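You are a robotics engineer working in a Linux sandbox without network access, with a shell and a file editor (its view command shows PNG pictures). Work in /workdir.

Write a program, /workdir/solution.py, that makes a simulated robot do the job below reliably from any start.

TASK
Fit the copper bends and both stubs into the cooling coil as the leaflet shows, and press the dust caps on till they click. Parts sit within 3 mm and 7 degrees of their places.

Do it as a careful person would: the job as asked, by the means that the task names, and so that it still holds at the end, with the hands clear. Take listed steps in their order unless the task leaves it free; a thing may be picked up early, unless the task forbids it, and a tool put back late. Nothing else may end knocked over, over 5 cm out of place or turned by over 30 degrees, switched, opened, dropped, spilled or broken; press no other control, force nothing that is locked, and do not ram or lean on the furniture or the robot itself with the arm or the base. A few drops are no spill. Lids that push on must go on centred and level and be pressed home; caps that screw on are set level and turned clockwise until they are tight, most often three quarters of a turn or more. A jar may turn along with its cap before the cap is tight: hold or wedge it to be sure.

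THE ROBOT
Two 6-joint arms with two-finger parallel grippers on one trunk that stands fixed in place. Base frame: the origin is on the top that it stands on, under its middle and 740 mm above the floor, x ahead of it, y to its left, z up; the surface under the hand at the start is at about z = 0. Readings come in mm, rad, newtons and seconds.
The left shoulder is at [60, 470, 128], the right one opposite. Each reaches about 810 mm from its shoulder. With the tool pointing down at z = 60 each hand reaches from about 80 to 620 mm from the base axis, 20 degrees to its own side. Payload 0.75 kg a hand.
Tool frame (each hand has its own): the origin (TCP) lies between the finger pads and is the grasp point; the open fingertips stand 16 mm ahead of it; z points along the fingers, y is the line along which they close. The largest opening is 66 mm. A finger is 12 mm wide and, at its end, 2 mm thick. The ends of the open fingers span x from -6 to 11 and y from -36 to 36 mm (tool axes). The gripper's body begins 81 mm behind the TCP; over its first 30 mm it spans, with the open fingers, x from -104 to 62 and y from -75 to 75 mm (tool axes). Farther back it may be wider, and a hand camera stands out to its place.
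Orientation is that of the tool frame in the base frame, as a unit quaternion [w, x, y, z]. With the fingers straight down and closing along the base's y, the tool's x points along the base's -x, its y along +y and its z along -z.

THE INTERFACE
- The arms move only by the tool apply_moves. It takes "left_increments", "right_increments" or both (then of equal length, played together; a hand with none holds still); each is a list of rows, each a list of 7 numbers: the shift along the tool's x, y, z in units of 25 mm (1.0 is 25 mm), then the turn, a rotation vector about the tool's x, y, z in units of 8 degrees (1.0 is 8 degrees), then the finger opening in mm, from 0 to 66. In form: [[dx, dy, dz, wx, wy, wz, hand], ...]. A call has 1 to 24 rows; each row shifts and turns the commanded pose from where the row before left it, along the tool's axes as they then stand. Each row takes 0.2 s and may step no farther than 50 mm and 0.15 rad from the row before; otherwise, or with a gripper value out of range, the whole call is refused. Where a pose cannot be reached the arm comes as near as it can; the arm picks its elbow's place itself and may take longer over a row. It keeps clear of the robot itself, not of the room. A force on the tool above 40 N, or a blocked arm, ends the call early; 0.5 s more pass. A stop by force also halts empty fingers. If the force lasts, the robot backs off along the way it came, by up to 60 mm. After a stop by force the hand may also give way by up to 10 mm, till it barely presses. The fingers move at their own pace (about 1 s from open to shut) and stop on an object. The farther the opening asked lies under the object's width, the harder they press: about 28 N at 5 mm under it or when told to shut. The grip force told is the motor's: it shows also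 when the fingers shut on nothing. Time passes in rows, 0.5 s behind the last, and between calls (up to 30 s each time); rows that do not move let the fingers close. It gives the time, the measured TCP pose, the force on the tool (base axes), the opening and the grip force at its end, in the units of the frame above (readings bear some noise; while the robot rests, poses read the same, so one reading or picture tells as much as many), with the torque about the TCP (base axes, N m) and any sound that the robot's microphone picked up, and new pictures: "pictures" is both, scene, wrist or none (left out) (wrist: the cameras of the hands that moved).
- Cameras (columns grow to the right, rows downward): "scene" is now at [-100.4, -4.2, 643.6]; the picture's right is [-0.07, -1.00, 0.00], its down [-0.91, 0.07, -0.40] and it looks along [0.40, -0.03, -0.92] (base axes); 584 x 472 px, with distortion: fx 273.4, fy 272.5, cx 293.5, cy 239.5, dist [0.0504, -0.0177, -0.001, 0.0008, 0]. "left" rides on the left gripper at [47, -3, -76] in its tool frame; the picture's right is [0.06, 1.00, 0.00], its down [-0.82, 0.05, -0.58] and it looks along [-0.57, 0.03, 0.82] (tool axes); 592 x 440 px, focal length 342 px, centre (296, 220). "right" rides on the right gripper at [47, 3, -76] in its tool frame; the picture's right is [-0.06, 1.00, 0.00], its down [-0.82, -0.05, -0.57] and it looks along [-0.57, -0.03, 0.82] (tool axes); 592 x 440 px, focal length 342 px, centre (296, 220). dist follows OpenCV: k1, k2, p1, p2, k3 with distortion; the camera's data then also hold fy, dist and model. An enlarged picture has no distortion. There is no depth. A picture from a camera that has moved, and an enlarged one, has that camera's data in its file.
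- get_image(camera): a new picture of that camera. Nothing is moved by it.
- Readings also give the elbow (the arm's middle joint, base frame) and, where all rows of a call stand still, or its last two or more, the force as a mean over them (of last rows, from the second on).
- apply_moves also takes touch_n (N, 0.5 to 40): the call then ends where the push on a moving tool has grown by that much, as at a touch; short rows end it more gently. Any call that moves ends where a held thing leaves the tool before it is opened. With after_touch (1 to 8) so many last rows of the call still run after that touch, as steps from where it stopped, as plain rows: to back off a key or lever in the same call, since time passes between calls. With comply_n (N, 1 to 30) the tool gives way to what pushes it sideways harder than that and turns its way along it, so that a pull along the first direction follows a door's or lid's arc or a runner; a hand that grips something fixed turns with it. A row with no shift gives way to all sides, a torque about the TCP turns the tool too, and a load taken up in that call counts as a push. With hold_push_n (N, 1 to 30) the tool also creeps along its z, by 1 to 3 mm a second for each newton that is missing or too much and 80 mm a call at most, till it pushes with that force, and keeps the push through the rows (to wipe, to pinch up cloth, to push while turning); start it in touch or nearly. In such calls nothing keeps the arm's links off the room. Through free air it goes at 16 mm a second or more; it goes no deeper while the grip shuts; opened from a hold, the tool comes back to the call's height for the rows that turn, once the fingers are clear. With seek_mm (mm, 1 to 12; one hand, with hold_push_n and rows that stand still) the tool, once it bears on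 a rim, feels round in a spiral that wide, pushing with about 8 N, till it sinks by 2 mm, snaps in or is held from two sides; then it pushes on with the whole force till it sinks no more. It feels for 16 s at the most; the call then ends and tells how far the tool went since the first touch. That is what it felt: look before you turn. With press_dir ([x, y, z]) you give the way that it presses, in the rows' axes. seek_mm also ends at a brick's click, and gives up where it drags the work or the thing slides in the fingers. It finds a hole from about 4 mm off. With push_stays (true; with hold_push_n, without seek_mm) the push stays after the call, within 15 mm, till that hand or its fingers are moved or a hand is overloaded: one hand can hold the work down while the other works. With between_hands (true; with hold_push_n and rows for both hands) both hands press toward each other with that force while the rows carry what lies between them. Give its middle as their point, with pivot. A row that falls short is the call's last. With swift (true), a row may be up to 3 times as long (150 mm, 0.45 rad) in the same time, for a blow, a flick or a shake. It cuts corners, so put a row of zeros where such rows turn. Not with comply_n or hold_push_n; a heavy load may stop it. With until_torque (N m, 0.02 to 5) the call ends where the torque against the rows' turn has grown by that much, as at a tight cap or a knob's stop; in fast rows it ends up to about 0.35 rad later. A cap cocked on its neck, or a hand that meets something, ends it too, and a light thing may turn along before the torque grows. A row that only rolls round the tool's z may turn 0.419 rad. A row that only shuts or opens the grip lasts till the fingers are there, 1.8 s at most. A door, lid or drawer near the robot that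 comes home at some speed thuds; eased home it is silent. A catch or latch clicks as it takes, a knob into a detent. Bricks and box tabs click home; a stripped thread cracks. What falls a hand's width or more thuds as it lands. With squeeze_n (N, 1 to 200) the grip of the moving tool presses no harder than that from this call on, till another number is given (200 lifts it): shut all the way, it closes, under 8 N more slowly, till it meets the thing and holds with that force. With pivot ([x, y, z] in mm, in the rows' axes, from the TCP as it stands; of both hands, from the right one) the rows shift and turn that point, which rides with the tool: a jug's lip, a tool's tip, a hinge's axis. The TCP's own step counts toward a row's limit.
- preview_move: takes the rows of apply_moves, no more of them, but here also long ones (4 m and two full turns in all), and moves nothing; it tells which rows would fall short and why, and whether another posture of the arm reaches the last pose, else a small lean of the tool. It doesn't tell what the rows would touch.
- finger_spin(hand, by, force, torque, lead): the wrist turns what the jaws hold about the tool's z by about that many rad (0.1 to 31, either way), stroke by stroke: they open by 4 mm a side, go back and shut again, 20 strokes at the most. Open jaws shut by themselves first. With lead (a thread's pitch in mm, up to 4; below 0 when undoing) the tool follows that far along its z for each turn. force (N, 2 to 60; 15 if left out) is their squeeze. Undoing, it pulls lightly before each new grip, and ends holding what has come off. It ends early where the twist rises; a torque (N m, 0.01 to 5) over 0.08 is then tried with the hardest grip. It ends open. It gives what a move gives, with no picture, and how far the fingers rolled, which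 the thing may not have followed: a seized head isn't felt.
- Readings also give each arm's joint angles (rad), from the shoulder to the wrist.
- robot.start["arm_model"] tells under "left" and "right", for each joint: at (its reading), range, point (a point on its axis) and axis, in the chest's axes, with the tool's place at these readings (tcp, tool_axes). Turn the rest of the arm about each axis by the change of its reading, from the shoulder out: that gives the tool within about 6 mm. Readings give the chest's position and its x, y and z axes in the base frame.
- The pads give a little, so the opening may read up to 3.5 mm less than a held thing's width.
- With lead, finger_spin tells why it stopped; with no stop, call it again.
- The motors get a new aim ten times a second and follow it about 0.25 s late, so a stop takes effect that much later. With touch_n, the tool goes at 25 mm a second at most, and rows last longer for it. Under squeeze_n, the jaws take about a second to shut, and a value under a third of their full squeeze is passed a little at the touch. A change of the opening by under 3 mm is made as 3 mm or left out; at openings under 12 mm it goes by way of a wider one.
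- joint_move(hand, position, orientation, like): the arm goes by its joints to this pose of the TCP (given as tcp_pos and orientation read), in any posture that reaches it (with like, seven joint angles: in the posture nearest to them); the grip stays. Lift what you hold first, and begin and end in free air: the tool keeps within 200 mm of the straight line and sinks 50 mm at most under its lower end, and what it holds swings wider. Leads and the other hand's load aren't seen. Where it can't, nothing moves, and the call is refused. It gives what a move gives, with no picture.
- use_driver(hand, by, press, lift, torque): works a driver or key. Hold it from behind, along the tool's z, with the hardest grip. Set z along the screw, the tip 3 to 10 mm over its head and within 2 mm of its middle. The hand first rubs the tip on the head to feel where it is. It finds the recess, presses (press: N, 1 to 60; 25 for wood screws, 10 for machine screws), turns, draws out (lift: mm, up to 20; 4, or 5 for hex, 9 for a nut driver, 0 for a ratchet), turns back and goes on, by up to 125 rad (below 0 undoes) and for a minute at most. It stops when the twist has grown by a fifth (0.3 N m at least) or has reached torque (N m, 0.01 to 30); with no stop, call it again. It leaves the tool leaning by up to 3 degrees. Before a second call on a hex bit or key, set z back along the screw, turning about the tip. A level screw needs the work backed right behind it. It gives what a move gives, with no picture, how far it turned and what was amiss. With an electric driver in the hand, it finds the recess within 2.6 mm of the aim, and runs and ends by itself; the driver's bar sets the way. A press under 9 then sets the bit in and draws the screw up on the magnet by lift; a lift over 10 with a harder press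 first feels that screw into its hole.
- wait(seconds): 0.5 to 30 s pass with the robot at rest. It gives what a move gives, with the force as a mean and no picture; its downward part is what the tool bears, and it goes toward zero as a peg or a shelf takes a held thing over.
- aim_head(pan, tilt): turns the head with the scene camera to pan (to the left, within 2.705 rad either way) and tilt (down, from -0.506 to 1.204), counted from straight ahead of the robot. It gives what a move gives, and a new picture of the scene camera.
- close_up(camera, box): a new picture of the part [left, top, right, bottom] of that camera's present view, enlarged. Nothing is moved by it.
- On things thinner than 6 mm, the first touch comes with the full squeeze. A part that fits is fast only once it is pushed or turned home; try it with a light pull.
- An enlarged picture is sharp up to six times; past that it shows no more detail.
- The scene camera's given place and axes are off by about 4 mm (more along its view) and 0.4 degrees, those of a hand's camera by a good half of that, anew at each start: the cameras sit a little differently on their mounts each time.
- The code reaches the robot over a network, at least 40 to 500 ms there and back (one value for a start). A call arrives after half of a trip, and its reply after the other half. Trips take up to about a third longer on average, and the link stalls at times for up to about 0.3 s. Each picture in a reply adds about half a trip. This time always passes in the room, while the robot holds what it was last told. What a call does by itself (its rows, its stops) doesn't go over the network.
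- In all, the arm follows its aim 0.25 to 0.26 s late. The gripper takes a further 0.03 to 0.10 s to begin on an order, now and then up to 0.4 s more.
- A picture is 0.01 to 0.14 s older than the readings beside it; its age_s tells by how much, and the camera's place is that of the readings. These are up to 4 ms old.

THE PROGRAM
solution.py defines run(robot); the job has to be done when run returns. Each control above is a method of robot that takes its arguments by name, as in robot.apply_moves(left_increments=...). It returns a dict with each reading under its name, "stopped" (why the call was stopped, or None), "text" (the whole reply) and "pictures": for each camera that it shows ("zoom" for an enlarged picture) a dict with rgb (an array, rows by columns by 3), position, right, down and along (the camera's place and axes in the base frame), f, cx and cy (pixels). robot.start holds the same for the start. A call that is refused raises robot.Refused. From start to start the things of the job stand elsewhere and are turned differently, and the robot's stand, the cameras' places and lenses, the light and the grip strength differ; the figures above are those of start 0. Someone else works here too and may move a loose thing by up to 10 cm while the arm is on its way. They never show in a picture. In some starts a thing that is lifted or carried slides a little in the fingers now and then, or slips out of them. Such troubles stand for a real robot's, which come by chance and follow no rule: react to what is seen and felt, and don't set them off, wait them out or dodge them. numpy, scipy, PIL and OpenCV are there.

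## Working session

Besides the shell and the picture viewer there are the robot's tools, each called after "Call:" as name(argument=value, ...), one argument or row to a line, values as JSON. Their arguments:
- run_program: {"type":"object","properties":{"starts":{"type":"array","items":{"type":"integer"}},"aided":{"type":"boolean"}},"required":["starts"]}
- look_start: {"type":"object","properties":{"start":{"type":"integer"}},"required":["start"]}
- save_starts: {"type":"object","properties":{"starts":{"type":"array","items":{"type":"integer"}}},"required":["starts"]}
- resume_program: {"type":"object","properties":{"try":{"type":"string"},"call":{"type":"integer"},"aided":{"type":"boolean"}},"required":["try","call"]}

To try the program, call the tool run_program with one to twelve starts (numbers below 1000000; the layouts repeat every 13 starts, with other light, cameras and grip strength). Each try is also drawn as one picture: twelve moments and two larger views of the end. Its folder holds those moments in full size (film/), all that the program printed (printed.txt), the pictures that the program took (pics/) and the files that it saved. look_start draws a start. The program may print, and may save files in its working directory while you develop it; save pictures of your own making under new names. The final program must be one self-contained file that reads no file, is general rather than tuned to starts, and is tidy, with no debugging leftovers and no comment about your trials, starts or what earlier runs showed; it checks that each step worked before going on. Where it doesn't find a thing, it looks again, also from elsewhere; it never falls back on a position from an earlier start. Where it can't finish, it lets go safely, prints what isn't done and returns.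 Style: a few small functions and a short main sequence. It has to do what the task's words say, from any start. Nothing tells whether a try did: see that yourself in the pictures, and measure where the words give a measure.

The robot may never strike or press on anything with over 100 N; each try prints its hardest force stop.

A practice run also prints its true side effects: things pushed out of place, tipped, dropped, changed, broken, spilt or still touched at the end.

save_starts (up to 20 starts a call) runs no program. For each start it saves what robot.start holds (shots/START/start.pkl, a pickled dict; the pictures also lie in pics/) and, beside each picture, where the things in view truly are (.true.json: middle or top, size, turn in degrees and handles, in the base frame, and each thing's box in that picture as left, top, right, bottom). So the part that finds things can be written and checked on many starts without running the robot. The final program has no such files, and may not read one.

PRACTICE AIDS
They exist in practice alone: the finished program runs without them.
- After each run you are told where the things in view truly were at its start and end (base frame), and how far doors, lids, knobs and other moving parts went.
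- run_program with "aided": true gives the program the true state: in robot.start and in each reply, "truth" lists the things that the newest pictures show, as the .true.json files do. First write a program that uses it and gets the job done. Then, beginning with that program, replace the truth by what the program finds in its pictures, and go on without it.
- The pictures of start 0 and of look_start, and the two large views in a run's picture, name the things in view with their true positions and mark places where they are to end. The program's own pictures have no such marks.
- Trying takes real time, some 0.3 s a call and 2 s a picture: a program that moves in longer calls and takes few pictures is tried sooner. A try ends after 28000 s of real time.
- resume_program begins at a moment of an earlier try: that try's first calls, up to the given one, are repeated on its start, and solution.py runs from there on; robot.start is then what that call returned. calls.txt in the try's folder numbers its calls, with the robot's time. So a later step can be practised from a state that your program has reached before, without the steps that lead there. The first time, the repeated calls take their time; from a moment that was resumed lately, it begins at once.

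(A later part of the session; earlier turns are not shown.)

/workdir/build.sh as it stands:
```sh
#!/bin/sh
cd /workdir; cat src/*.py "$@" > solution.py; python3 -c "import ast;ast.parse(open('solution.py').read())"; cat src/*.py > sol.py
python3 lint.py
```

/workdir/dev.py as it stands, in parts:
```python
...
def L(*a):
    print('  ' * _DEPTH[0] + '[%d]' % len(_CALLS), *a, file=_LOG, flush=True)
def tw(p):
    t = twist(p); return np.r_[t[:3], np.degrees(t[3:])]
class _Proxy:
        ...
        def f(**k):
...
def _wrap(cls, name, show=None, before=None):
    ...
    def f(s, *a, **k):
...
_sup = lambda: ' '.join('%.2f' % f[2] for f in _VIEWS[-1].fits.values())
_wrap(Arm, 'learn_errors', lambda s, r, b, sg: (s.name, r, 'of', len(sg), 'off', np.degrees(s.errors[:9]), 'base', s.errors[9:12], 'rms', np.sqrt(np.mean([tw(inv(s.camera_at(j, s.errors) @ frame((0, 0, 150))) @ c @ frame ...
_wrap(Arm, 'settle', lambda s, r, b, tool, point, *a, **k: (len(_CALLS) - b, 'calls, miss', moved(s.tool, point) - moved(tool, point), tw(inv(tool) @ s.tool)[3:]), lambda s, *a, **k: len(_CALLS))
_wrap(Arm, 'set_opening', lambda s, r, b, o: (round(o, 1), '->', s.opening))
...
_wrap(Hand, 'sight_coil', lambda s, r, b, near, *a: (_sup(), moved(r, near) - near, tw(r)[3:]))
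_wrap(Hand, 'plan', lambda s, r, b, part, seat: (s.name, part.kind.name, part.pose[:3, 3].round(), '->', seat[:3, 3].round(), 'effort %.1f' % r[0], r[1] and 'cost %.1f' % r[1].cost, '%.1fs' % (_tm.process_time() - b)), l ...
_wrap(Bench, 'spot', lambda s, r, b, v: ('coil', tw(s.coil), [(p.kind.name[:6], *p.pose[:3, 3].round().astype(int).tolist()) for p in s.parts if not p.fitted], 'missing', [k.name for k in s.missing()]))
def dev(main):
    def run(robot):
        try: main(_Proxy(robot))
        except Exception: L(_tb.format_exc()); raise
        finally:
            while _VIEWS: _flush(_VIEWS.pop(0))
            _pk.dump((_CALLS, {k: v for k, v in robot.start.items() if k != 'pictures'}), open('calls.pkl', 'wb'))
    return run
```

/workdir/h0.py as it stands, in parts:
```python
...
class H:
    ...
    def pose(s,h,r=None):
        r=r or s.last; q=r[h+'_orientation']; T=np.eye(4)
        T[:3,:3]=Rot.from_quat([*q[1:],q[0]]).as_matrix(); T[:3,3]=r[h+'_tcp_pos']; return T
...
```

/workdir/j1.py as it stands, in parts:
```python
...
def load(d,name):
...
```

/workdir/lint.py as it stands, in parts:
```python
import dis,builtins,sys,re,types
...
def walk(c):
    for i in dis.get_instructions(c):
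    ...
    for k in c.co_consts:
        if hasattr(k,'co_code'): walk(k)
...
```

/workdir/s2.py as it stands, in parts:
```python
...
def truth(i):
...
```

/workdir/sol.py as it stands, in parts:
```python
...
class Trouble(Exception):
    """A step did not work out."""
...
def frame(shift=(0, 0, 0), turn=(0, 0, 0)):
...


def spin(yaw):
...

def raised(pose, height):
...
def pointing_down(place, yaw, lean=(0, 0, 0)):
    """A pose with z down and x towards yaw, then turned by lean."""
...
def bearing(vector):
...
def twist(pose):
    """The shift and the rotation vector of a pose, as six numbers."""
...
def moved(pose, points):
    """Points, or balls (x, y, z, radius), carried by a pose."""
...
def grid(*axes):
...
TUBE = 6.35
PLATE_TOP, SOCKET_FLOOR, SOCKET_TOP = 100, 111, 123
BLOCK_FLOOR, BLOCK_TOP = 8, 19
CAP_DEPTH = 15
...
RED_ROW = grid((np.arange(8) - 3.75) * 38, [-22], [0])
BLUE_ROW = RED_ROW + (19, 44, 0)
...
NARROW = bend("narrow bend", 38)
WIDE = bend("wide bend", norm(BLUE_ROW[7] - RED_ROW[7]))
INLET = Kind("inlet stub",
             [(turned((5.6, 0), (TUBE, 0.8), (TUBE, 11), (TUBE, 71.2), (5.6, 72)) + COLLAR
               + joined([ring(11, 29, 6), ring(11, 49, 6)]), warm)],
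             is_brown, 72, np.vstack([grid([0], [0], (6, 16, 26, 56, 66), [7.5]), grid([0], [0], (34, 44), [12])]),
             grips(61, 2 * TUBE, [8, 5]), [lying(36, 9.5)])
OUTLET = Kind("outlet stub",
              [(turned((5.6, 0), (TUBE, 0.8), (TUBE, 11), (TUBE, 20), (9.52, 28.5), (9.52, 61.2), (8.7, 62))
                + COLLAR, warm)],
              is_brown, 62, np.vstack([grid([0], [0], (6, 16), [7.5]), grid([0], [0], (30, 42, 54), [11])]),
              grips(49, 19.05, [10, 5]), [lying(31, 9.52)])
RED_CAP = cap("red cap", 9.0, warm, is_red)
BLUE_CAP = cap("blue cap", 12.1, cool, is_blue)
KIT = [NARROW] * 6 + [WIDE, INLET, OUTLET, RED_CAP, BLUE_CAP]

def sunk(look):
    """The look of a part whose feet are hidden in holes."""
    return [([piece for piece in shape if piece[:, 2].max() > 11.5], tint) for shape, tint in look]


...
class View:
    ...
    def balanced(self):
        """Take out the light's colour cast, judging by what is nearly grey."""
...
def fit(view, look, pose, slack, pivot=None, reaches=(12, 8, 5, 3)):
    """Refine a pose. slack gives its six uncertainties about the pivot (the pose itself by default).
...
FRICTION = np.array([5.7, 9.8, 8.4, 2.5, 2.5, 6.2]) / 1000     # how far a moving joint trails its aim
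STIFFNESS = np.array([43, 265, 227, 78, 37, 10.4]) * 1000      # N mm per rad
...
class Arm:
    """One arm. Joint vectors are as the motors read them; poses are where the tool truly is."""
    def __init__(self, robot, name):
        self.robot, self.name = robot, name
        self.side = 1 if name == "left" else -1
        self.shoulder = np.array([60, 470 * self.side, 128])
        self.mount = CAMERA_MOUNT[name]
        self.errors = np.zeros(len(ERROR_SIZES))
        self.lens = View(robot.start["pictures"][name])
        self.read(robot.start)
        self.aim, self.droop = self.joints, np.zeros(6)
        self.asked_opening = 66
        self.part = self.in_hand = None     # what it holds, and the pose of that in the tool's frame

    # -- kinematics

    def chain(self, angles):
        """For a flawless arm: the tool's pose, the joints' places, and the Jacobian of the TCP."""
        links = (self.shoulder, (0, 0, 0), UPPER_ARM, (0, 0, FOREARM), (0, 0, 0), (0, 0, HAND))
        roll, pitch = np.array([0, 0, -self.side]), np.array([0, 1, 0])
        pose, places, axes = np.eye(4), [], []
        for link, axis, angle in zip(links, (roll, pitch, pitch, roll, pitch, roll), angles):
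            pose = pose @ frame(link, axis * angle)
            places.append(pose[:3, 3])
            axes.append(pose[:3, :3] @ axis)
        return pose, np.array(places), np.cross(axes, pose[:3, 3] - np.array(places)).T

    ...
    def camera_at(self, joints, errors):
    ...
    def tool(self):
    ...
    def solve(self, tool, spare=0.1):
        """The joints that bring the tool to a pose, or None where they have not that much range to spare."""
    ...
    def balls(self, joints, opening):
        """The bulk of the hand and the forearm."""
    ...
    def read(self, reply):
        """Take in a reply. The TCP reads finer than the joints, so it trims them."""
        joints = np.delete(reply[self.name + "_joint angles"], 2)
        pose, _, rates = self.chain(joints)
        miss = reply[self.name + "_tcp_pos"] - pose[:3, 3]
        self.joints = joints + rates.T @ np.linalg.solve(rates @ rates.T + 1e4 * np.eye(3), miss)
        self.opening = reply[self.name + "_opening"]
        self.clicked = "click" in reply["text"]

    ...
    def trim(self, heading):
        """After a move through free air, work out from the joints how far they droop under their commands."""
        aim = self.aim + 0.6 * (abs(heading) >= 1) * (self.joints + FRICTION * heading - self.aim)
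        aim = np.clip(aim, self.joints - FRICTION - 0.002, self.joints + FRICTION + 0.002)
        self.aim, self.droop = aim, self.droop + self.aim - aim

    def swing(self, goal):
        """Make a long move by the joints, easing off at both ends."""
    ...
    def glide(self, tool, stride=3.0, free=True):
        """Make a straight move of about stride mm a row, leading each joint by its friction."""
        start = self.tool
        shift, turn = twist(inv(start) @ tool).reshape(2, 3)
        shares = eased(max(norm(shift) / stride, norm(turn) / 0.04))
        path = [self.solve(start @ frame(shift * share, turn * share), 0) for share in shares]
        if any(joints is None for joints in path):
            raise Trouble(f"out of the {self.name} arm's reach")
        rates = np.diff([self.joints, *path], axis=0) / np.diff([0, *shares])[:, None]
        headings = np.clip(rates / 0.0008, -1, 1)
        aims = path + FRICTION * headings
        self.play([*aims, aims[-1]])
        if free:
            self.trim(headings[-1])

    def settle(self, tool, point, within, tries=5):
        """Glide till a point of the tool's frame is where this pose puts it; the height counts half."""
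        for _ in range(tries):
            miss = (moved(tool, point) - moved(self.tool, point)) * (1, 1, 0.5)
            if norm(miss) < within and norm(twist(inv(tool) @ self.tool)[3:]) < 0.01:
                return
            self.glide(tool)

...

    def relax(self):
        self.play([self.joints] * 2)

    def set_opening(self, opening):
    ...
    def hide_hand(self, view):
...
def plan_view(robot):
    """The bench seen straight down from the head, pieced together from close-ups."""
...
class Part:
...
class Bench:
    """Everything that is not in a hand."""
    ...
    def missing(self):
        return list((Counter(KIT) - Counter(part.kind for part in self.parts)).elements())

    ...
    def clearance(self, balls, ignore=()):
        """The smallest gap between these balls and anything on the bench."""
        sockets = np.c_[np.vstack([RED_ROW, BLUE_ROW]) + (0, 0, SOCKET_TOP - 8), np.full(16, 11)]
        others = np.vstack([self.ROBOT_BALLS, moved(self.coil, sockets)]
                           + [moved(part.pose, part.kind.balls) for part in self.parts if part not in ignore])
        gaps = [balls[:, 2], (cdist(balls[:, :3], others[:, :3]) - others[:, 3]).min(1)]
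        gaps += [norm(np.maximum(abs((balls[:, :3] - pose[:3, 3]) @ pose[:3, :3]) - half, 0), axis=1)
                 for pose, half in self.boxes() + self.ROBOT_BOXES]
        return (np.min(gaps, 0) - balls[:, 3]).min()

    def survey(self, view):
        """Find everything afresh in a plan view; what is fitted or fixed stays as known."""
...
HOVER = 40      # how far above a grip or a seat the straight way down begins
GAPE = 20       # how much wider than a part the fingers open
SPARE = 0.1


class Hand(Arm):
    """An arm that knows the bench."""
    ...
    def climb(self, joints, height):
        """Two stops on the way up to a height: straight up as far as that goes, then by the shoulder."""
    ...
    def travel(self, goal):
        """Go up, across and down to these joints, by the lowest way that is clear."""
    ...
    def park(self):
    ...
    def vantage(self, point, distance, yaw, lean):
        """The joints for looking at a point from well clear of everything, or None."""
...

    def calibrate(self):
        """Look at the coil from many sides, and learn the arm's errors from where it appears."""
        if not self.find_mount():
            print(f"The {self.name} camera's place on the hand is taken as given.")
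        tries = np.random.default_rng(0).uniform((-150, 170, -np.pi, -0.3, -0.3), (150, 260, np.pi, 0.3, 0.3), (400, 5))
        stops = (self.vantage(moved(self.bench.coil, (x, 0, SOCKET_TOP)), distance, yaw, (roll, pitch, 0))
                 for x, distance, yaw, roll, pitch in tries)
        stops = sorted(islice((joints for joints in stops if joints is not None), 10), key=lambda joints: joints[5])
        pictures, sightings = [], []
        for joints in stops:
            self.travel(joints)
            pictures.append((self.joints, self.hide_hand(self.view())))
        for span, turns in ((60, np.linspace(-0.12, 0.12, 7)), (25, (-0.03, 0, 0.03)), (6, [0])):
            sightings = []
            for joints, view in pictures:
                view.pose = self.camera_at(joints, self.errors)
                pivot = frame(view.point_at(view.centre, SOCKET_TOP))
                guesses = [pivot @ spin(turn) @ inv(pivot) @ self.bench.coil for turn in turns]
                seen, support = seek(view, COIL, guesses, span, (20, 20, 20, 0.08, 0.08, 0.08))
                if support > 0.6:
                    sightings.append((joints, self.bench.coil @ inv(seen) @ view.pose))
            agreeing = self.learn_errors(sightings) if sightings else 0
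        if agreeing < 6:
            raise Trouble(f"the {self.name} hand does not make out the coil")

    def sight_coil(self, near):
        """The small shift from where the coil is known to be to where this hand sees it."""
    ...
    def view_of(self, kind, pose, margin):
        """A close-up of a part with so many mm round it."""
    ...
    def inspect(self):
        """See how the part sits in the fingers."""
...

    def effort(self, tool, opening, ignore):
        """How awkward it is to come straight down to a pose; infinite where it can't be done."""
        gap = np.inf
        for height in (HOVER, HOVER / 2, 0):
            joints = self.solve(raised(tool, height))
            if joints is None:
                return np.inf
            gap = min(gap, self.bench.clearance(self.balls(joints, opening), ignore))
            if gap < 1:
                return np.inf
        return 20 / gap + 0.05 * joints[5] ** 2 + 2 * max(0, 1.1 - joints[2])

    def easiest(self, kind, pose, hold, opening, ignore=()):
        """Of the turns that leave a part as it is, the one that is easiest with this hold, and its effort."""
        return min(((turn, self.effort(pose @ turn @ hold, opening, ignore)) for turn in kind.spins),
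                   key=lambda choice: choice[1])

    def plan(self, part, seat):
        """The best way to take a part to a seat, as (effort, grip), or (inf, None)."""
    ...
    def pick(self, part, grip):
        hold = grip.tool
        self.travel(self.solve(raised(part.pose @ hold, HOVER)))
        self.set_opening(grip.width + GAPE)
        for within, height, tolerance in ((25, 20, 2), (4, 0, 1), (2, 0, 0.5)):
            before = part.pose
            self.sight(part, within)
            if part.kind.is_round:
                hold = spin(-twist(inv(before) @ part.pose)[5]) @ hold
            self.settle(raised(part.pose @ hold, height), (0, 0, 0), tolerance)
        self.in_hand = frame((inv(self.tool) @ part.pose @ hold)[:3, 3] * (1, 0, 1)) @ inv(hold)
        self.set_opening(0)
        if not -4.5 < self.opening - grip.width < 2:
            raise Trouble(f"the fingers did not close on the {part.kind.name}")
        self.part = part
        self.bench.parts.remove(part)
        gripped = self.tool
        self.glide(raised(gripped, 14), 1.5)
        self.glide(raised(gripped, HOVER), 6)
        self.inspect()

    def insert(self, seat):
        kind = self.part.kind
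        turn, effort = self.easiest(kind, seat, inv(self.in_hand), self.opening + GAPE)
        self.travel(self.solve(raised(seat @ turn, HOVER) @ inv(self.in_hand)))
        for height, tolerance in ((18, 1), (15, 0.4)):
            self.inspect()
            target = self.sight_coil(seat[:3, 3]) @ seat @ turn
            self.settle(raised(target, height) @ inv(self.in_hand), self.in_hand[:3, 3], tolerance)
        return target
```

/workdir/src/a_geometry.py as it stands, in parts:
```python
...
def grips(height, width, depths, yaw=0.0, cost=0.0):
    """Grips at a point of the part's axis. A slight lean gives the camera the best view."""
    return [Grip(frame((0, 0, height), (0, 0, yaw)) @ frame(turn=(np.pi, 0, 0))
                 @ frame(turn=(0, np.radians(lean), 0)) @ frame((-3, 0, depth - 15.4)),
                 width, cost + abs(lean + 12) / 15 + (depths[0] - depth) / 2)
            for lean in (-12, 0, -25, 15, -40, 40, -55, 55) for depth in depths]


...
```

Call:
run_program(
  starts=[1],
  aided=true,
)

```text
start 1: the program ran to its end; ended at 154 s after 74 calls; force stops 0; side effects: none; picture: runs/012_start1/film.png
truly, at the start (base frame, mm): narrow coil bend middle [118.0, -246.0, 35.0], turned 114.0 degrees; narrow coil bend middle [76.0, -265.0, 35.0], turned 114.0 degrees; narrow coil bend middle [34.0, -284.0, 35.0], turned 114.0 degrees; narrow coil bend middle [-8.0, -302.0, 35.0], turned 114.0 degrees; narrow coil bend middle [175.0, 257.0, 35.0], turned 86.0 degrees; narrow coil bend middle [129.0, 260.0, 35.0], turned 86.0 degrees; wide coil bend middle [83.0, 264.0, 37.0], turned 86.0 degrees; inlet stub middle [304.0, 310.0, 36.0], turned -166.0 degrees; wide outlet stub middle [110.0, 158.0, 31.0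], turned 101.0 degrees; blue dust cap middle [220.0, 396.0, 9.0], turned -59.0 degrees; drilled kitting block middle [106.0, 262.0, 10.0], turned 176.0 degrees; drilled kitting block middle [55.0, -274.0, 10.0], turned -156.0 degrees
truly, at the end (base frame, mm): narrow coil bend middle [118.0, -246.0, 35.0], turned 114.0 degrees; narrow coil bend middle [76.0, -265.0, 35.0], turned 114.0 degrees; narrow coil bend middle [34.0, -284.0, 35.0], turned 114.0 degrees; narrow coil bend middle [-8.0, -302.0, 35.0], turned 114.0 degrees; narrow coil bend middle [175.0, 257.0, 35.0], turned 86.0 degrees; narrow coil bend middle [129.0, 260.0, 35.0], turned 86.0 degrees; wide coil bend middle [83.0, 264.0, 37.0], turned 86.0 degrees; inlet stub middle [304.0, 310.0, 36.0], turned -166.0 degrees; wide outlet stub middle [110.0, 158.0, 31.0], turned 101.0 degrees; blue dust cap middle [220.0, 396.0, 9.0], turned -59.0 degrees; finned cooling coil middle [227.0, -24.0, 62.0], turned 90.0 degrees; drilled kitting block middle [106.0, 262.0, 10.0], turned 176.0 degrees; leaflet middle [-162.0, -24.0, 133.0], turned 90.0 degrees; drilled kitting block middle [55.0, -274.0, 10.0], turned -156.0 degrees
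```

```bash
cd /workdir && d=$(ls -d runs/* | tail -1); cat $d/log.txt
```

```text
[20] wind mean [-0.05 -0.46 -4.37  0.05 -0.55 -4.47] sd [0.95 0.55 0.4  0.88 0.59 0.73]
[20]     q mean [ 1.8  7.3  3.4 -2.3 -4.  -0.5  1.4  9.   1.3 -1.7 -2.3 -1.3] sd [1.6 1.8 2.5 2.  2.  2.2 1.9 1.2 2.4 2.6 2.1 2.4]
[38] dith mean [ 0.5   0.02 -3.56  0.02  0.41 -3.65] sd [1.12 0.6  0.55 0.55 0.71 1.28]
[38]     q mean [ 1.1  6.8  1.3 -4.  -1.1 -0.5  1.1  5.8  2.9 -3.  -0.7 -0.8] sd [1.9 1.9 2.8 1.2 2.4 1.7 1.2 1.9 3.7 1.4 2.2 1.9]
[56] slowdith mean [-1.44  0.88 -4.59 -1.03  0.57 -4.55] sd [1.19 0.83 0.75 0.87 0.74 0.42]
[56]     q mean [ 2.2  6.2  5.  -0.4  1.7  0.5  1.8  7.1  3.7 -0.7  1.1 -0.6] sd [2.8 1.6 2.8 1.3 3.  2.  1.9 1.7 3.4 1.4 4.1 1.8]
[74] windslow mean [-0.25  0.2  -3.98 -0.32  0.31 -4.07] sd [1.23 0.62 0.66 1.26 0.5  0.37]
[74]     q mean [ 0.7  6.6  2.9 -0.7 -0.6 -0.7  0.8  7.2  2.2 -0.8  0.5 -0.3] sd [1.8 2.5 2.2 3.1 1.6 2.1 1.7 2.2 3.5 3.2 3.3 2.9]
[74] [  0.    -7.82   3.42   0.   -17.3    0.  ]
```

```bash
cd /workdir && python3 - <<'E'
p='/workdir/src/c_arm.py'; s=open(p).read()
s=s.replace('''        self.aim, self.droop = self.joints, np.zeros(6)
''','''        self.aim, self.droop = self.joints, np.zeros(6)
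        level = self.solve(pointing_down(self.tool[:3, 3], np.pi), -0.2)
        if level is not None and abs(level - self.joints).max() < 0.08:
            self.droop = level - self.joints
''')
s=s.replace("self.aim + 0.6 * (abs(heading)","self.aim + 0.35 * (abs(heading)").replace("FRICTION - 0.002, self.joints + FRICTION + 0.002","FRICTION - 0.004, self.joints + FRICTION + 0.004")
s=s.replace("headings = np.clip(rates / 0.0008, -1, 1)","headings = np.clip(rates / 0.003, -1, 1)")
a=s.index("    def settle(self"); b=s.index("    def relax(self")
s=s[:a]+'''    def settle(self, tool, within, point=(0, 0, 0)):
        """Glide to a pose, then nudge the first three joints till a point of the tool's frame is true."""
        self.glide(tool)
        for _ in range(8):
            rates = self.chain(self.joints, point)[2][:, :3]
            turns = np.linalg.solve(rates, moved(tool, point) - moved(self.tool, point))
            turns = np.r_[turns * (abs(turns) * norm(rates, axis=0) * (1, 0.5, 0.7) > within), 0, 0, 0]
            if not turns.any():
                return
            lead, heading = self.aim - self.joints, np.sign(turns)
            lead = np.where(turns, heading * np.maximum(lead * heading, 0.6 * FRICTION), 0.5 * lead)
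            self.play([self.joints + turns + lead] * 2)

    def dip(self, depth):
        """Lower the tool by the shoulder alone, which disturbs it least sideways."""
        turn = -depth / self.chain(self.joints)[2][2, 1] + FRICTION[1]
        self.play([(self.aim + self.joints) / 2 * (1, 0, 1, 1, 1, 1) + (0, self.joints[1] + turn * share, 0, 0, 0, 0)
                   for share in (0.4, 0.6, 0.8, 1, 1)])

    def push(self, forces):
        """Push with these forces, one a row, where the tool is."""
        twists = np.array(forces) @ self.chain(self.joints, self.in_hand[:3, 3])[2] / STIFFNESS
        self.play(list(self.joints + twists + FRICTION * np.clip(twists / 0.004, -1, 1)))

'''+s[b:]
s=s.replace('''def chain(self, angles):
        """For a flawless arm: the tool's pose, the joints' places, and the Jacobian of the TCP."""''','''def chain(self, angles, point=(0, 0, 0)):
        """For a flawless arm: the tool's pose, the joints' places, and the Jacobian of a point of the tool."""''')
s=s.replace("np.cross(axes, pose[:3, 3] - np.array(places)).T","np.cross(axes, moved(pose, point) - places).T")
open(p,'w').write(s)

p='/workdir/src/a_geometry.py'; s=open(p).read()
s=s.replace("100, 111, 123","100, 112, 123")
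a=s.index("KIT = "); b=s.index("def sunk")
s=s[:a]+'''

def across(first, second):
    return frame((first + second) / 2 + (0, 0, SOCKET_FLOOR), (0, 0, bearing(second - first)))


# The leaflet's steps: each part, and its seat in the coil's frame.
STEPS = [(NARROW, across(row[i], row[i + 1])) for row in (BLUE_ROW, RED_ROW) for i in (1, 3, 5)] + [
    (WIDE, across(RED_ROW[7], BLUE_ROW[7])),
    (INLET, raised(frame(RED_ROW[0]), SOCKET_FLOOR)),
    (OUTLET, raised(frame(BLUE_ROW[0]), SOCKET_FLOOR)),
    (RED_CAP, raised(frame(RED_ROW[0]), SOCKET_FLOOR + INLET.height - CAP_DEPTH)),
    (BLUE_CAP, raised(frame(BLUE_ROW[0]), SOCKET_FLOOR + OUTLET.height - CAP_DEPTH))]


'''+s[b:]
open(p,'w').write(s)

p='/workdir/src/d_bench.py'; s=open(p).read()
s=s.replace("Counter(KIT)","Counter(kind for kind, _ in STEPS)")
s=s.replace("gaps = [balls[:, 2], (cdist","gaps = [(cdist").replace("return (np.min(gaps, 0) - balls[:, 3]).min()","return min((np.min(gaps, 0) - balls[:, 3]).min(), 6 * (balls[:, 2] - balls[:, 3]).min())")
s=s.replace('and anything on the bench."""','and anything. The bench\'s top is known well, so its gap counts sixfold."""')
open(p,'w').write(s)

p='/workdir/src/e_hand.py'; s=open(p).read()
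s=s.replace("SPARE = 0.1\n","")
s=s.replace("((25, 20, 2), (4, 0, 1), (2, 0, 0.5))","((25, 20, 3), (4, 0, 3), (2, 0, 0.7))").replace("self.settle(raised(part.pose @ hold, height), (0, 0, 0), tolerance)","self.settle(raised(part.pose @ hold, height), tolerance)")
a=s.index("    def insert(self")
s=s[:a]+'''    def carry(self, pose):
        """Bring the part over a pose; returns the turn of it that was chosen."""
        turn, effort = self.easiest(self.part.kind, pose, inv(self.in_hand), self.opening + GAPE / 2, spare=0.04)
        if effort == np.inf:
            raise Trouble(f"the {self.part.kind.name} can't be put there as it is held")
        self.travel(self.solve(raised(pose @ turn, HOVER) @ inv(self.in_hand), 0))
        return turn

    def hold_at(self, pose, within):
        self.settle(pose @ inv(self.in_hand), within, self.in_hand[:3, 3])

    def height_over(self, pose):
        return (self.tool @ self.in_hand - pose)[2, 3]

    def sight_seat(self, seat):
        """Where this hand sees the seat: in the sockets, or for a cap on its stub."""
        if not self.part.kind.is_cap:
            return self.sight_coil(seat[:3, 3]) @ seat
        stub = min(self.bench.parts, key=lambda part: norm((part.pose - seat)[:3, 3]))
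        foot = self.sight_coil(stub.pose[:3, 3]) @ stub.pose
        view = self.hide_hand(self.view_of(stub.kind, foot, 4))
        seen, support = fit(view, stub.look, foot, (0.7, 0.7, 0.7, 0.015, 0.015, 0.3), reaches=(20, 12, 8, 5, 3))
        if support < 0.5:
            raise Trouble(f"the {stub.kind.name} is not in its socket")
        return frame((seen @ inv(stub.pose) @ seat - seat)[:3, 3]) @ seat

    def press(self, target):
        """Push harder and harder, stirring a little, till a cap clicks or another part is home."""
        is_cap = self.part.kind.is_cap
        for force in (8, 13, 18, 22, 26, 30) if is_cap else (3, 6, 9):
            if is_cap and self.clicked:
                break
            stir = (self.height_over(target) > 1.5) * 1.0
            self.push([(x * stir, y * stir, -force) for x, y in ((1, 0), (0, 1), (-1, 0), (0, -1), (0, 0), (0, 0))])
            if not is_cap and self.height_over(target) < 1.2:
                break
        is_home = self.clicked if is_cap else self.height_over(target) < 2
        self.relax()
        return is_home

    def insert(self, seat):
        depth = CAP_DEPTH if self.part.kind.is_cap else SOCKET_TOP - SOCKET_FLOOR
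        seat = seat @ self.carry(seat)
        for _ in range(3):
            for height, tolerance in ((8, 3), (3, 0.4)):
                self.inspect()
                target = self.sight_seat(seat)
                self.hold_at(raised(target, depth + height), tolerance)
            self.clicked = False
            self.dip(self.height_over(target) - depth + 4)
            self.glide(target @ inv(self.in_hand), 1.2, free=False)
            if self.press(target):
                return self.let_go(seat, True)
            self.glide(raised(self.tool, depth + 10 - self.height_over(target)), 2)
        raise Trouble(f"the {self.part.kind.name} does not go home")

    def set_down(self, spot):
        spot = spot @ self.carry(spot)
        self.inspect()
        self.hold_at(raised(spot, 4), 1.5)
        self.dip(self.height_over(spot) + 3)
        self.relax()
        self.let_go(frame((self.tool @ self.in_hand - spot)[:3, 3] * (1, 1, 0)) @ spot, False)

    def let_go(self, pose, fitted):
        self.set_opening(self.opening + GAPE)
        self.bench.parts.append(Part(self.part.kind, pose, fitted))
        self.part = None
        self.glide(raised(self.tool, HOVER - 8), 5)

'''
s=s.replace("def effort(self, tool, opening, ignore):","def effort(self, tool, opening, ignore, spare):").replace("joints = self.solve(raised(tool, height))\n","joints = self.solve(raised(tool, height), spare)\n")
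s=s.replace("opening, ignore=()):\n        \"\"\"Of","opening, ignore=(), spare=0.12):\n        \"\"\"Of").replace("self.effort(pose @ turn @ hold, opening, ignore)","self.effort(pose @ turn @ hold, opening, ignore, spare)")
s=s.replace('''    def calibrate(self):''','''    def overlook(self, point):
        """The joints for a clear look down at a point of the bench, or None."""
        for pitch, turn in product((0.5, 0.25, 0), (0, 0.8, -0.8, 1.6, -1.6, 2.4, -2.4)):
            joints = self.vantage(point, 300, bearing(self.shoulder - point) + turn, (0, pitch, 0))
            if joints is not None:
                ray = np.linspace(point, self.camera_at(joints, self.errors)[:3, 3], 30)[2:]
                if self.bench.clearance(np.c_[ray, np.full(len(ray), 12)], self.bench.parts) > 0:
                    return joints
        return None

    def calibrate(self):''')
open(p,'w').write(s)
p='/workdir/src/c_arm.py'; s=open(p).read()
s=s.replace('self.clicked = "click" in reply["text"]','self.clicked |= "click" in reply["text"]').replace("        self.read(robot.start)\n","        self.clicked = False\n        self.read(robot.start)\n")
open(p,'w').write(s)
E
cat > src/f_job.py <<'E'

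# ---------------------------------------------------------------- the job

class Job:
    def __init__(self, robot):
        self.robot, self.bench = robot, Bench()
        self.hands = [Hand(robot, name, self.bench) for name in ("left", "right")]
        self.to_do = list(STEPS)

    def use(self, hand):
        """Only one hand is over the bench at a time."""
        for other in self.hands:
            if other is not hand:
                other.park()
        return hand

    def prepare(self):
        for hand in self.hands:
            hand.swing(hand.climb(hand.joints, 300)[1])
            hand.swing(hand.home)
        self.bench.survey(plan_view(self.robot))
        for hand in self.hands:
            self.use(hand).calibrate()
        self.look_around()

    def look_around(self):
        """Search with the hands for what the head doesn't see, first behind the coil."""
        coil = self.bench.coil
        behind = moved(coil, grid((0, 140, -140), [100 * np.sign(coil[0, 1])], [0]))
        for point in [*behind, *grid((120, 330, 520), (-330, -110, 110, 330), [0])]:
            if not self.bench.missing():
                return
            for hand in sorted(self.hands, key=lambda hand: norm(hand.shoulder - point)):
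                joints = hand.overlook(point)
                if joints is not None:
                    self.use(hand).travel(joints)
                    hand.set_opening(66)
                    self.bench.spot(hand.hide_hand(hand.view().balanced()))
                    break

    def candidates(self, kind, seat):
        """The loose parts of a kind; first the one that lies among them as this seat among the open ones."""
        parts = sorted((part for part in self.bench.parts if part.kind is kind and not part.fitted),
                       key=lambda part: (inv(self.bench.coil) @ part.pose)[0, 3])
        rank = sum(other is kind and pose[0, 3] < seat[0, 3] for other, pose in self.to_do)
        return sorted(parts, key=lambda part: abs(parts.index(part) - rank))

    def free_spots(self, hands):
        """Clear places on the bench, the best for these hands first."""
        def fault(point):
            gap = self.bench.clearance(np.array([(*point[:2], z, 0) for z in (20, 60, 100)]))
            return max(abs(norm((point - hand.shoulder)[:2]) - 350) for hand in hands) + 4000 / max(gap - 15, 1)

        return [frame(point) for point in sorted(grid(range(60, 460, 25), range(-300, 301, 25), [0]), key=fault)[:40]]

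    def advance(self, kind, seat):
        """Fit a part, or else stand it where a hand can take it on to its seat. Tells whether it is fitted."""
        parts, seat = self.candidates(kind, seat), self.bench.coil @ seat
        for part in parts:
            _, grip, hand = min(((*hand.plan(part, seat), hand) for hand in self.hands), key=lambda plan: plan[0])
            if grip:
                self.use(hand).pick(part, grip)
                hand.insert(seat)
                return True
        for part, giver, taker in product(parts, self.hands, self.hands):
            for spot in self.free_spots([giver, taker]):
                grip = taker.plan(Part(kind, spot), seat)[1] and giver.plan(part, spot)[1]
                if grip:
                    self.use(giver).pick(part, grip)
                    giver.set_down(spot)
                    return False
        raise Trouble(f"no {kind.name} is found within reach")

    def fit_next(self):
        for _ in range(3):
            if self.advance(*self.to_do[0]):
                del self.to_do[0]
                return
        raise Trouble("too many tries")


def run(robot):
    job = Job(robot)
    job.prepare()
    while job.to_do:
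        job.fit_next()
    job.use(None)
E
python3 - <<'E'
p='/workdir/dev.py'; s=open(p).read()
s=s.replace("lambda s, r, b, tool, point, *a, **k: (len(_CALLS) - b","lambda s, r, b, tool, within, point=(0, 0, 0): (len(_CALLS) - b")
s=s.replace("def dev(main):","""_TG = [None]
def _st(s): return (tw(inv(_TG[0]) @ s.tool @ s.in_hand), 'F', s.robot.last[s.name + '_force'], s.opening) if _TG[0] is not None else ()
def _tgt(s, r, b, seat): _TG[0] = r; return (_sup(), (r - seat)[:3, 3])
_wrap(Hand, 'sight_seat', _tgt)
_wrap(Hand, 'set_down', None, lambda s, spot: _TG.__setitem__(0, spot))
_wrap(Arm, 'dip', lambda s, r, b, d: _st(s))
_wrap(Arm, 'push', lambda s, r, b, f: (f[-1][2], *_st(s)))
_wrap(Hand, 'press', lambda s, r, b, *a: (r, *_st(s)), lambda s, *a: L('glided', *_st(s)))
def _truth(s, pose):
    T = getattr(s.robot, '__dict__', {}).get('truth')
    if T: t = min(T, key=lambda t: norm(np.array(t['centre']) - pose[:3, 3] - (0, 0, 15))); return [t[k] for k in ('name', 'centre', 'yaw', 'tilt', 'foot_top_z')]
_wrap(Hand, 'let_go', lambda s, r, b, pose, fitted: ('=====', s.bench.parts[-1].kind.name, fitted, _truth(s, pose)))
def dev(main):""")
s=s.replace("""_wrap(Hand, 'plan', lambda s, r, b, part, seat: (s.name, part.kind.name, part.pose[:3, 3].round(), '->', seat[:3, 3].round(), 'effort %.1f' % r[0], r[1] and 'cost %.1f' % r[1].cost, '%.1fs' % (_tm.process_time() - b)), lambda *a: _tm.process_time())""",
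"""_wrap(Hand, 'pick', None, lambda s, part, grip: L('PICK', s.name, part.kind.name, part.pose[:3, 3].round(), 'up %.1f cost %.1f' % (part.pose[2, 2], grip.cost), 'width', grip.width, 'cpu %.0f' % _tm.process_time()))""")
open(p,'w').write(s)
E
echo 'run = dev(run)' > x_full.py; ./build.sh dev.py x_full.py
cat > p1.py <<'E'
# offline planning check on true layouts
from s2 import *
import sol,time
KN={'inlet stub':INLET,'wide outlet stub':OUTLET,'red dust cap':RED_CAP,'blue dust cap':BLUE_CAP,'narrow coil bend':NARROW,'wide coil bend':WIDE}
def world(i):
    class R: start=pickle.load(open(f'shots/{i}/start.pkl','rb'))
    job=Job(R); b=job.bench; T=truth(i)
    if i==1: T=[t for t in T if t['name'] not in('finned cooling coil','red dust cap')]+[dict(name='finned cooling coil',centre=[227,-24,0],yaw=90),dict(name='red dust cap',centre=[337,-4,9],yaw=0)]
    for t in T:
        P=frame((*t['centre'][:2],0),(0,0,np.radians(t.get('yaw',0))))
        if t['name'] in KN: b.parts.append(Part(KN[t['name']],raised(P,8*('bend' in t['name']))))
        elif 'cooling' in t['name']: b.coil=P
        elif 'block' in t['name']: b.blocks.append(P@spin(np.pi/2))
        elif 'leaflet' in t['name']: b.leaflet=P@spin(np.pi/2)@frame((-97,0,0))
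    for h in job.hands: h.joints=h.aim=h.home; h.droop*=0
    return job
rows=[0]
def play(s,aims):
    P=[s.chain(a)[0] for a in [s.aim,*aims]]
    for a,b in zip(P,P[1:]):
        t=twist(inv(a)@b); assert norm(t[:3])<49 and norm(t[3:])<.148,t
    s.aim=np.array(aims[-1]); s.joints=np.clip(s.joints,s.aim-FRICTION,s.aim+FRICTION); s.opening=s.asked_opening or s.w; rows[0]+=len(aims)+3
Arm.play=play
Hand.sight=lambda *a,**k:None; Hand.inspect=lambda *a:None; Hand.sight_seat=lambda s,seat:seat; Hand.press=lambda *a:True
Hand.confirm=lambda *a:None
op=Hand.pick
def pick(s,part,grip):
    s.w=grip.width; print(' %s:%s/%.0f'%(s.name[0],part.kind.name[:3],np.degrees(np.arcsin(grip.tool[2,0]))),end='x'*(grip.width>40)); op(s,part,grip)
Hand.pick=pick
osd=Hand.set_down
def sd(s,spot): print('>%d,%d'%tuple(spot[:2,3]),end=''); osd(s,spot)
Hand.set_down=sd
if __name__=='__main__':
  for i in range(13):
    job=world(i); t0=time.time(); rows[0]=0; print(i,end='')
    try:
        while job.to_do:
            if job.advance(*job.to_do[0]): del job.to_do[0]
    except Trouble as e: print(' TROUBLE',e,end='')
    print(' %.0fs sim %.0fs'%(time.time()-t0,rows[0]*.2))
E
python3 p1.py
```

```text
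long lines [205, 641, 740, 741, 759, 930, 942]
0 l:nar/-12 l:nar/-12 r:nar/0 l:nar/-12 l:nar/-12 r:nar/0 r:wid/-12 r:inl/-25 r:out/-25 r:red/-25 r:blu/-25 4s sim 431s
1 r:nar/-12 r:nar/-12 l:nar/-12 r:nar/-12 r:nar/-12 l:nar/-12 l:wid/-12 l:inl/-40 r:out/-25 r:red/-25 l:blu/-40 4s sim 448s
2 l:nar/-12 l:nar/-12 r:nar/-12 l:nar/-12 l:nar/-12 r:nar/-12 r:wid/-12 l:inl/-12 l:out/-40 l:red/-25 r:blu/-55 4s sim 434s
3 l:nar/-12 l:nar/-12 r:nar/-12 l:nar/-12 l:nar/-12 r:nar/-12 r:wid/-12 l:inl/-25 l:out/-12 l:red/-40 l:blu/-40 4s sim 430s
4 l:nar/-12 l:nar/-12 r:nar/-12 l:nar/-12 l:nar/-12 r:nar/-12 r:wid/-12 r:inl/-55 l:out/-25 r:red/-55 l:blu/-25 4s sim 471s
5 l:nar/-12 l:nar/-12 r:nar/-12 l:nar/-12 l:nar/-12 r:nar/-12 r:wid/-12 l:inl/-40 l:out/-12 l:red/-25 r:blu/-55 5s sim 445s
6 l:nar/-12 l:nar/-12 r:nar/-12 l:nar/-12 l:nar/-12 r:nar/-12 r:wid/-12 r:inl/-40 l:out/-25 r:red/-40 r:blu/-40 4s sim 444s
7 l:nar/-12 l:nar/-12 r:nar/-12 l:nar/-25 l:nar/-12 r:nar/-12 r:wid/-12 l:inl/-12 l:out/-40 r:red/-55 r:blu/-55 4s sim 455s
8 l:nar/-12 l:nar/-12 r:nar/-12 l:nar/-12 l:nar/-12 r:nar/-12 r:wid/-12 l:inl/-40 l:out/-12 l:red/-12 r:blu/-55 5s sim 447s
9 l:nar/-12 l:nar/-12 r:nar/-12 l:nar/-12 l:nar/-12 r:nar/-12 r:wid/-12 l:inl/-25 l:out/-40 r:red/-55 r:blu/-55 5s sim 458s
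10 l:nar/-12 l:nar/-12 r:nar/-12 l:nar/-40 l:nar/-12 r:nar/-12 r:wid/-12 l:inl/-12 l:out/-40 r:red/-55 r:blu/-55 5s sim 474s
11 l:nar/-12 l:nar/-12 r:nar/-12 l:nar/-12 l:nar/-12 r:nar/-12 r:wid/-12 l:inl/-25 l:out/-12 l:red/-40 l:blu/-25 5s sim 447s
12 l:nar/-12 l:nar/-12 r:nar/-12 l:nar/-12 l:nar/-12 r:nar/-12 r:wid/-12 r:inl/-40 r:out/-40 r:red/-40 l:blu/0 5s sim 460s
```

```bash
cd /workdir && python3 - <<'E'
p='/workdir/src/a_geometry.py'; s=open(p).read()
s=s.replace("abs(lean + 12) / 15","min(((lean + 12) / 16) ** 2, abs(lean) / 8)" .replace("min(((lean + 12) / 16) ** 2, abs(lean) / 8)","(abs(lean + 12) / 14) ** 1.5"))
open(p,'w').write(s)
p='/workdir/src/f_job.py'; s=open(p).read()
a=s.index("    def advance"); b=s.index("    def fit_next")
s=s[:a]+'''    def ways(self, part, seat):
        """Ways to go on with a part, as (effort, hand, grip, spot): straight to its seat, or to a spot on the bench."""
        direct = [(effort, hand, grip, None) for hand in self.hands for effort, grip in [hand.plan(part, seat)]]
        yield from direct
        if min(way[0] for way in direct) > 4.5:
            for giver, taker in product(self.hands, repeat=2):
                for spot in self.free_spots([giver, taker]):
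                    effort, grip = giver.plan(part, spot)
                    if grip:
                        yield 0.6 * (effort + taker.plan(Part(part.kind, spot), seat)[0]) + 1, giver, grip, spot

    def advance(self, kind, seat):
        """Fit a part, or else stand it where a hand can take it on more easily. Tells whether it is fitted."""
        for part in self.candidates(kind, seat):
            effort, hand, grip, spot = min(self.ways(part, self.bench.coil @ seat), key=lambda way: way[0])
            if effort < np.inf:
                self.use(hand).pick(part, grip)
                if spot is None:
                    hand.insert(self.bench.coil @ seat)
                else:
                    hand.set_down(spot)
                return spot is None
        raise Trouble(f"no {kind.name} is found within reach")

'''+s[b:]
s=s.replace('''        return [frame(point) for point in sorted(grid(range(60, 460, 25), range(-300, 301, 25), [0]), key=fault)[:40]]
''','''        spots = []
        for point in sorted(grid(range(60, 460, 20), range(-300, 301, 20), [0]), key=fault):
            if len(spots) < 6 and all(norm(point - spot) > 50 for spot in spots):
                spots.append(point)
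        return [frame(spot) for spot in spots]
''')
open(p,'w').write(s)
E
./build.sh dev.py x_full.py; python3 p1.py | sed 's/[lr]:nar.-12 //g'
```

```text
long lines [205, 641, 740, 741, 759, 930, 942]
0 r:nar/0 r:nar/0 r:wid/-12 r:inl/-25 r:out/-25 r:red/0>260,-60 l:red/-12 r:blu/-25 29s sim 480s
1 l:wid/-12 l:inl/-12>60,100 r:inl/-12 r:out/-25 r:red/-25 l:blu/-12>380,0 r:blu/-12 33s sim 518s
2 r:wid/-12 l:inl/-12 r:out/-12>60,-100 l:out/-12 r:red/-12>60,-100 l:red/-12 r:blu/-12>60,-100 l:blu/-12 42s sim 592s
3 r:wid/-12 l:inl/-25 l:out/-12 r:red/-12>360,0 l:red/-12 r:blu/-12>360,0 l:blu/-12 35s sim 516s
4 r:wid/-12 r:inl/-12>80,-120 l:inl/-12 l:out/-25 r:red/-12>80,-120 l:red/-12 l:blu/-25 38s sim 539s
5 r:wid/-12 l:inl/-40 l:out/-12 l:red/-25 r:blu/-12>120,-60 l:blu/-12 37s sim 487s
6 r:wid/-12 r:inl/-12>120,-60 l:inl/-12 l:out/-25 r:red/-12>80,-100 l:red/-12 r:blu/-12>80,-100 l:blu/-12 30s sim 585s
7 l:nar/-25 r:wid/-12 l:inl/-12 r:out/-12>80,-120 l:out/-12 r:red/-12>360,0 l:red/-12 r:blu/-12>360,0 l:blu/-12 43s sim 582s
8 r:wid/-12 r:inl/-12>80,120 l:inl/-12 l:out/-12 l:red/-12 r:blu/-12>360,0 l:blu/-12 26s sim 520s
9 r:wid/-12 l:inl/-25 r:out/-12>120,-60 l:out/-12 r:red/15>120,-60 l:red/-12 r:blu/-12>120,-60 l:blu/-12 36s sim 593s
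10 l:nar/-40>60,180 r:wid/-12 l:inl/-12 r:out/-12>80,-120 l:out/-12 r:red/-25>80,120 l:red/-12 r:blu/-12>360,0 l:blu/-12 37s sim 647s
11 r:wid/-12 l:inl/-25 l:out/-12 r:red/-12>360,0 l:red/-12 r:blu/-12>360,0 l:blu/-12 38s sim 531s
12 r:wid/-12 r:inl/-40 r:out/-12>320,0 l:out/-12 r:red/-12>320,0 l:red/-12 l:blu/0 51s sim 532s
```

Call:
run_program(
  starts=[2],
  aided=true,
)

```text
start 2: the program crashed; ended at 188 s after 118 calls; force stops 0; side effects: rbc bend1 is still touched; picture: runs/013_start2/film.png
truly, at the start (base frame, mm): narrow coil bend middle [226.0, 371.0, 35.0], turned -92.0 degrees; narrow coil bend middle [272.0, 369.0, 35.0], turned -92.0 degrees; narrow coil bend middle [318.0, 367.0, 35.0], turned -92.0 degrees; narrow coil bend middle [363.0, 365.0, 35.0], turned -92.0 degrees; narrow coil bend middle [104.0, -197.0, 35.0], turned -98.0 degrees; narrow coil bend middle [149.0, -203.0, 35.0], turned -98.0 degrees; wide coil bend middle [195.0, -209.0, 37.0], turned -98.0 degrees; inlet stub middle [337.0, 85.0, 36.0], turned 13.0 degrees; wide outlet stub middle [354.0, -124.0, 31.0], turned -25.0 degrees; red dust cap middle [389.0, -74.0, 9.0], turned 125.0 degrees; blue dust cap middle [157.0, -321.0, 9.0], turned 35.0 degrees; finned cooling coil middle [223.0, 74.0, 62.0], turned -90.0 degrees; leaflet middle [550.0, 201.0, 133.0], turned -91.0 degrees; drilled kitting block middle [172.0, -206.0, 10.0], turned -8.0 degrees; drilled kitting block middle [295.0, 368.0, 10.0], turned -2.0 degrees
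truly, at the end (base frame, mm): narrow coil bend middle [226.0, 371.0, 35.0], turned -92.0 degrees; narrow coil bend middle [242.0, 145.0, 166.0], turned -89.0 degrees; narrow coil bend middle [318.0, 367.0, 35.0], turned -92.0 degrees; narrow coil bend middle [363.0, 365.0, 35.0], turned -92.0 degrees; narrow coil bend middle [104.0, -197.0, 35.0], turned -98.0 degrees; narrow coil bend middle [149.0, -203.0, 35.0], turned -98.0 degrees; wide coil bend middle [195.0, -209.0, 37.0], turned -98.0 degrees; inlet stub middle [337.0, 85.0, 36.0], turned 13.0 degrees; wide outlet stub middle [354.0, -124.0, 31.0], turned -25.0 degrees; red dust cap middle [389.0, -74.0, 9.0], turned 125.0 degrees; blue dust cap middle [157.0, -321.0, 9.0], turned 35.0 degrees; finned cooling coil middle [223.0, 74.0, 62.0], turned -90.0 degrees; drilled kitting block middle [295.0, 368.0, 10.0], turned -2.0 degrees; leaflet middle [550.0, 201.0, 133.0], turned -91.0 degrees; drilled kitting block middle [172.0, -206.0, 10.0], turned -8.0 degrees
Traceback (most recent call last):
  File "solution.py", line 1254, in run
    try: main(_Proxy(robot))
         ~~~~^^^^^^^^^^^^^^^
  File "solution.py", line 1168, in run
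    job.fit_next()
    ~~~~~~~~~~~~^^
  File "solution.py", line 1158, in fit_next
    if self.advance(*self.to_do[0]):
       ~~~~~~~~~~~~^^^^^^^^^^^^^^^^
  File "solution.py", line 1150, in advance
    hand.insert(self.bench.coil @ seat)
    ~~~~~~~~~~~^^^^^^^^^^^^^^^^^^^^^^^^
  File "solution.py", line 1048, in insert
    self.inspect()
    ~~~~~~~~~~~~^^
  File "solution.py", line 1223, in f
    try: r = o(s, *a, **k)
             ~^^^^^^^^^^^^
  File "solution.py", line 944, in inspect
    raise Trouble(f"the {self.part.kind.name} has shifted in the fingers")
<run_path>.Trouble: the narrow bend has shifted in the fingers
```

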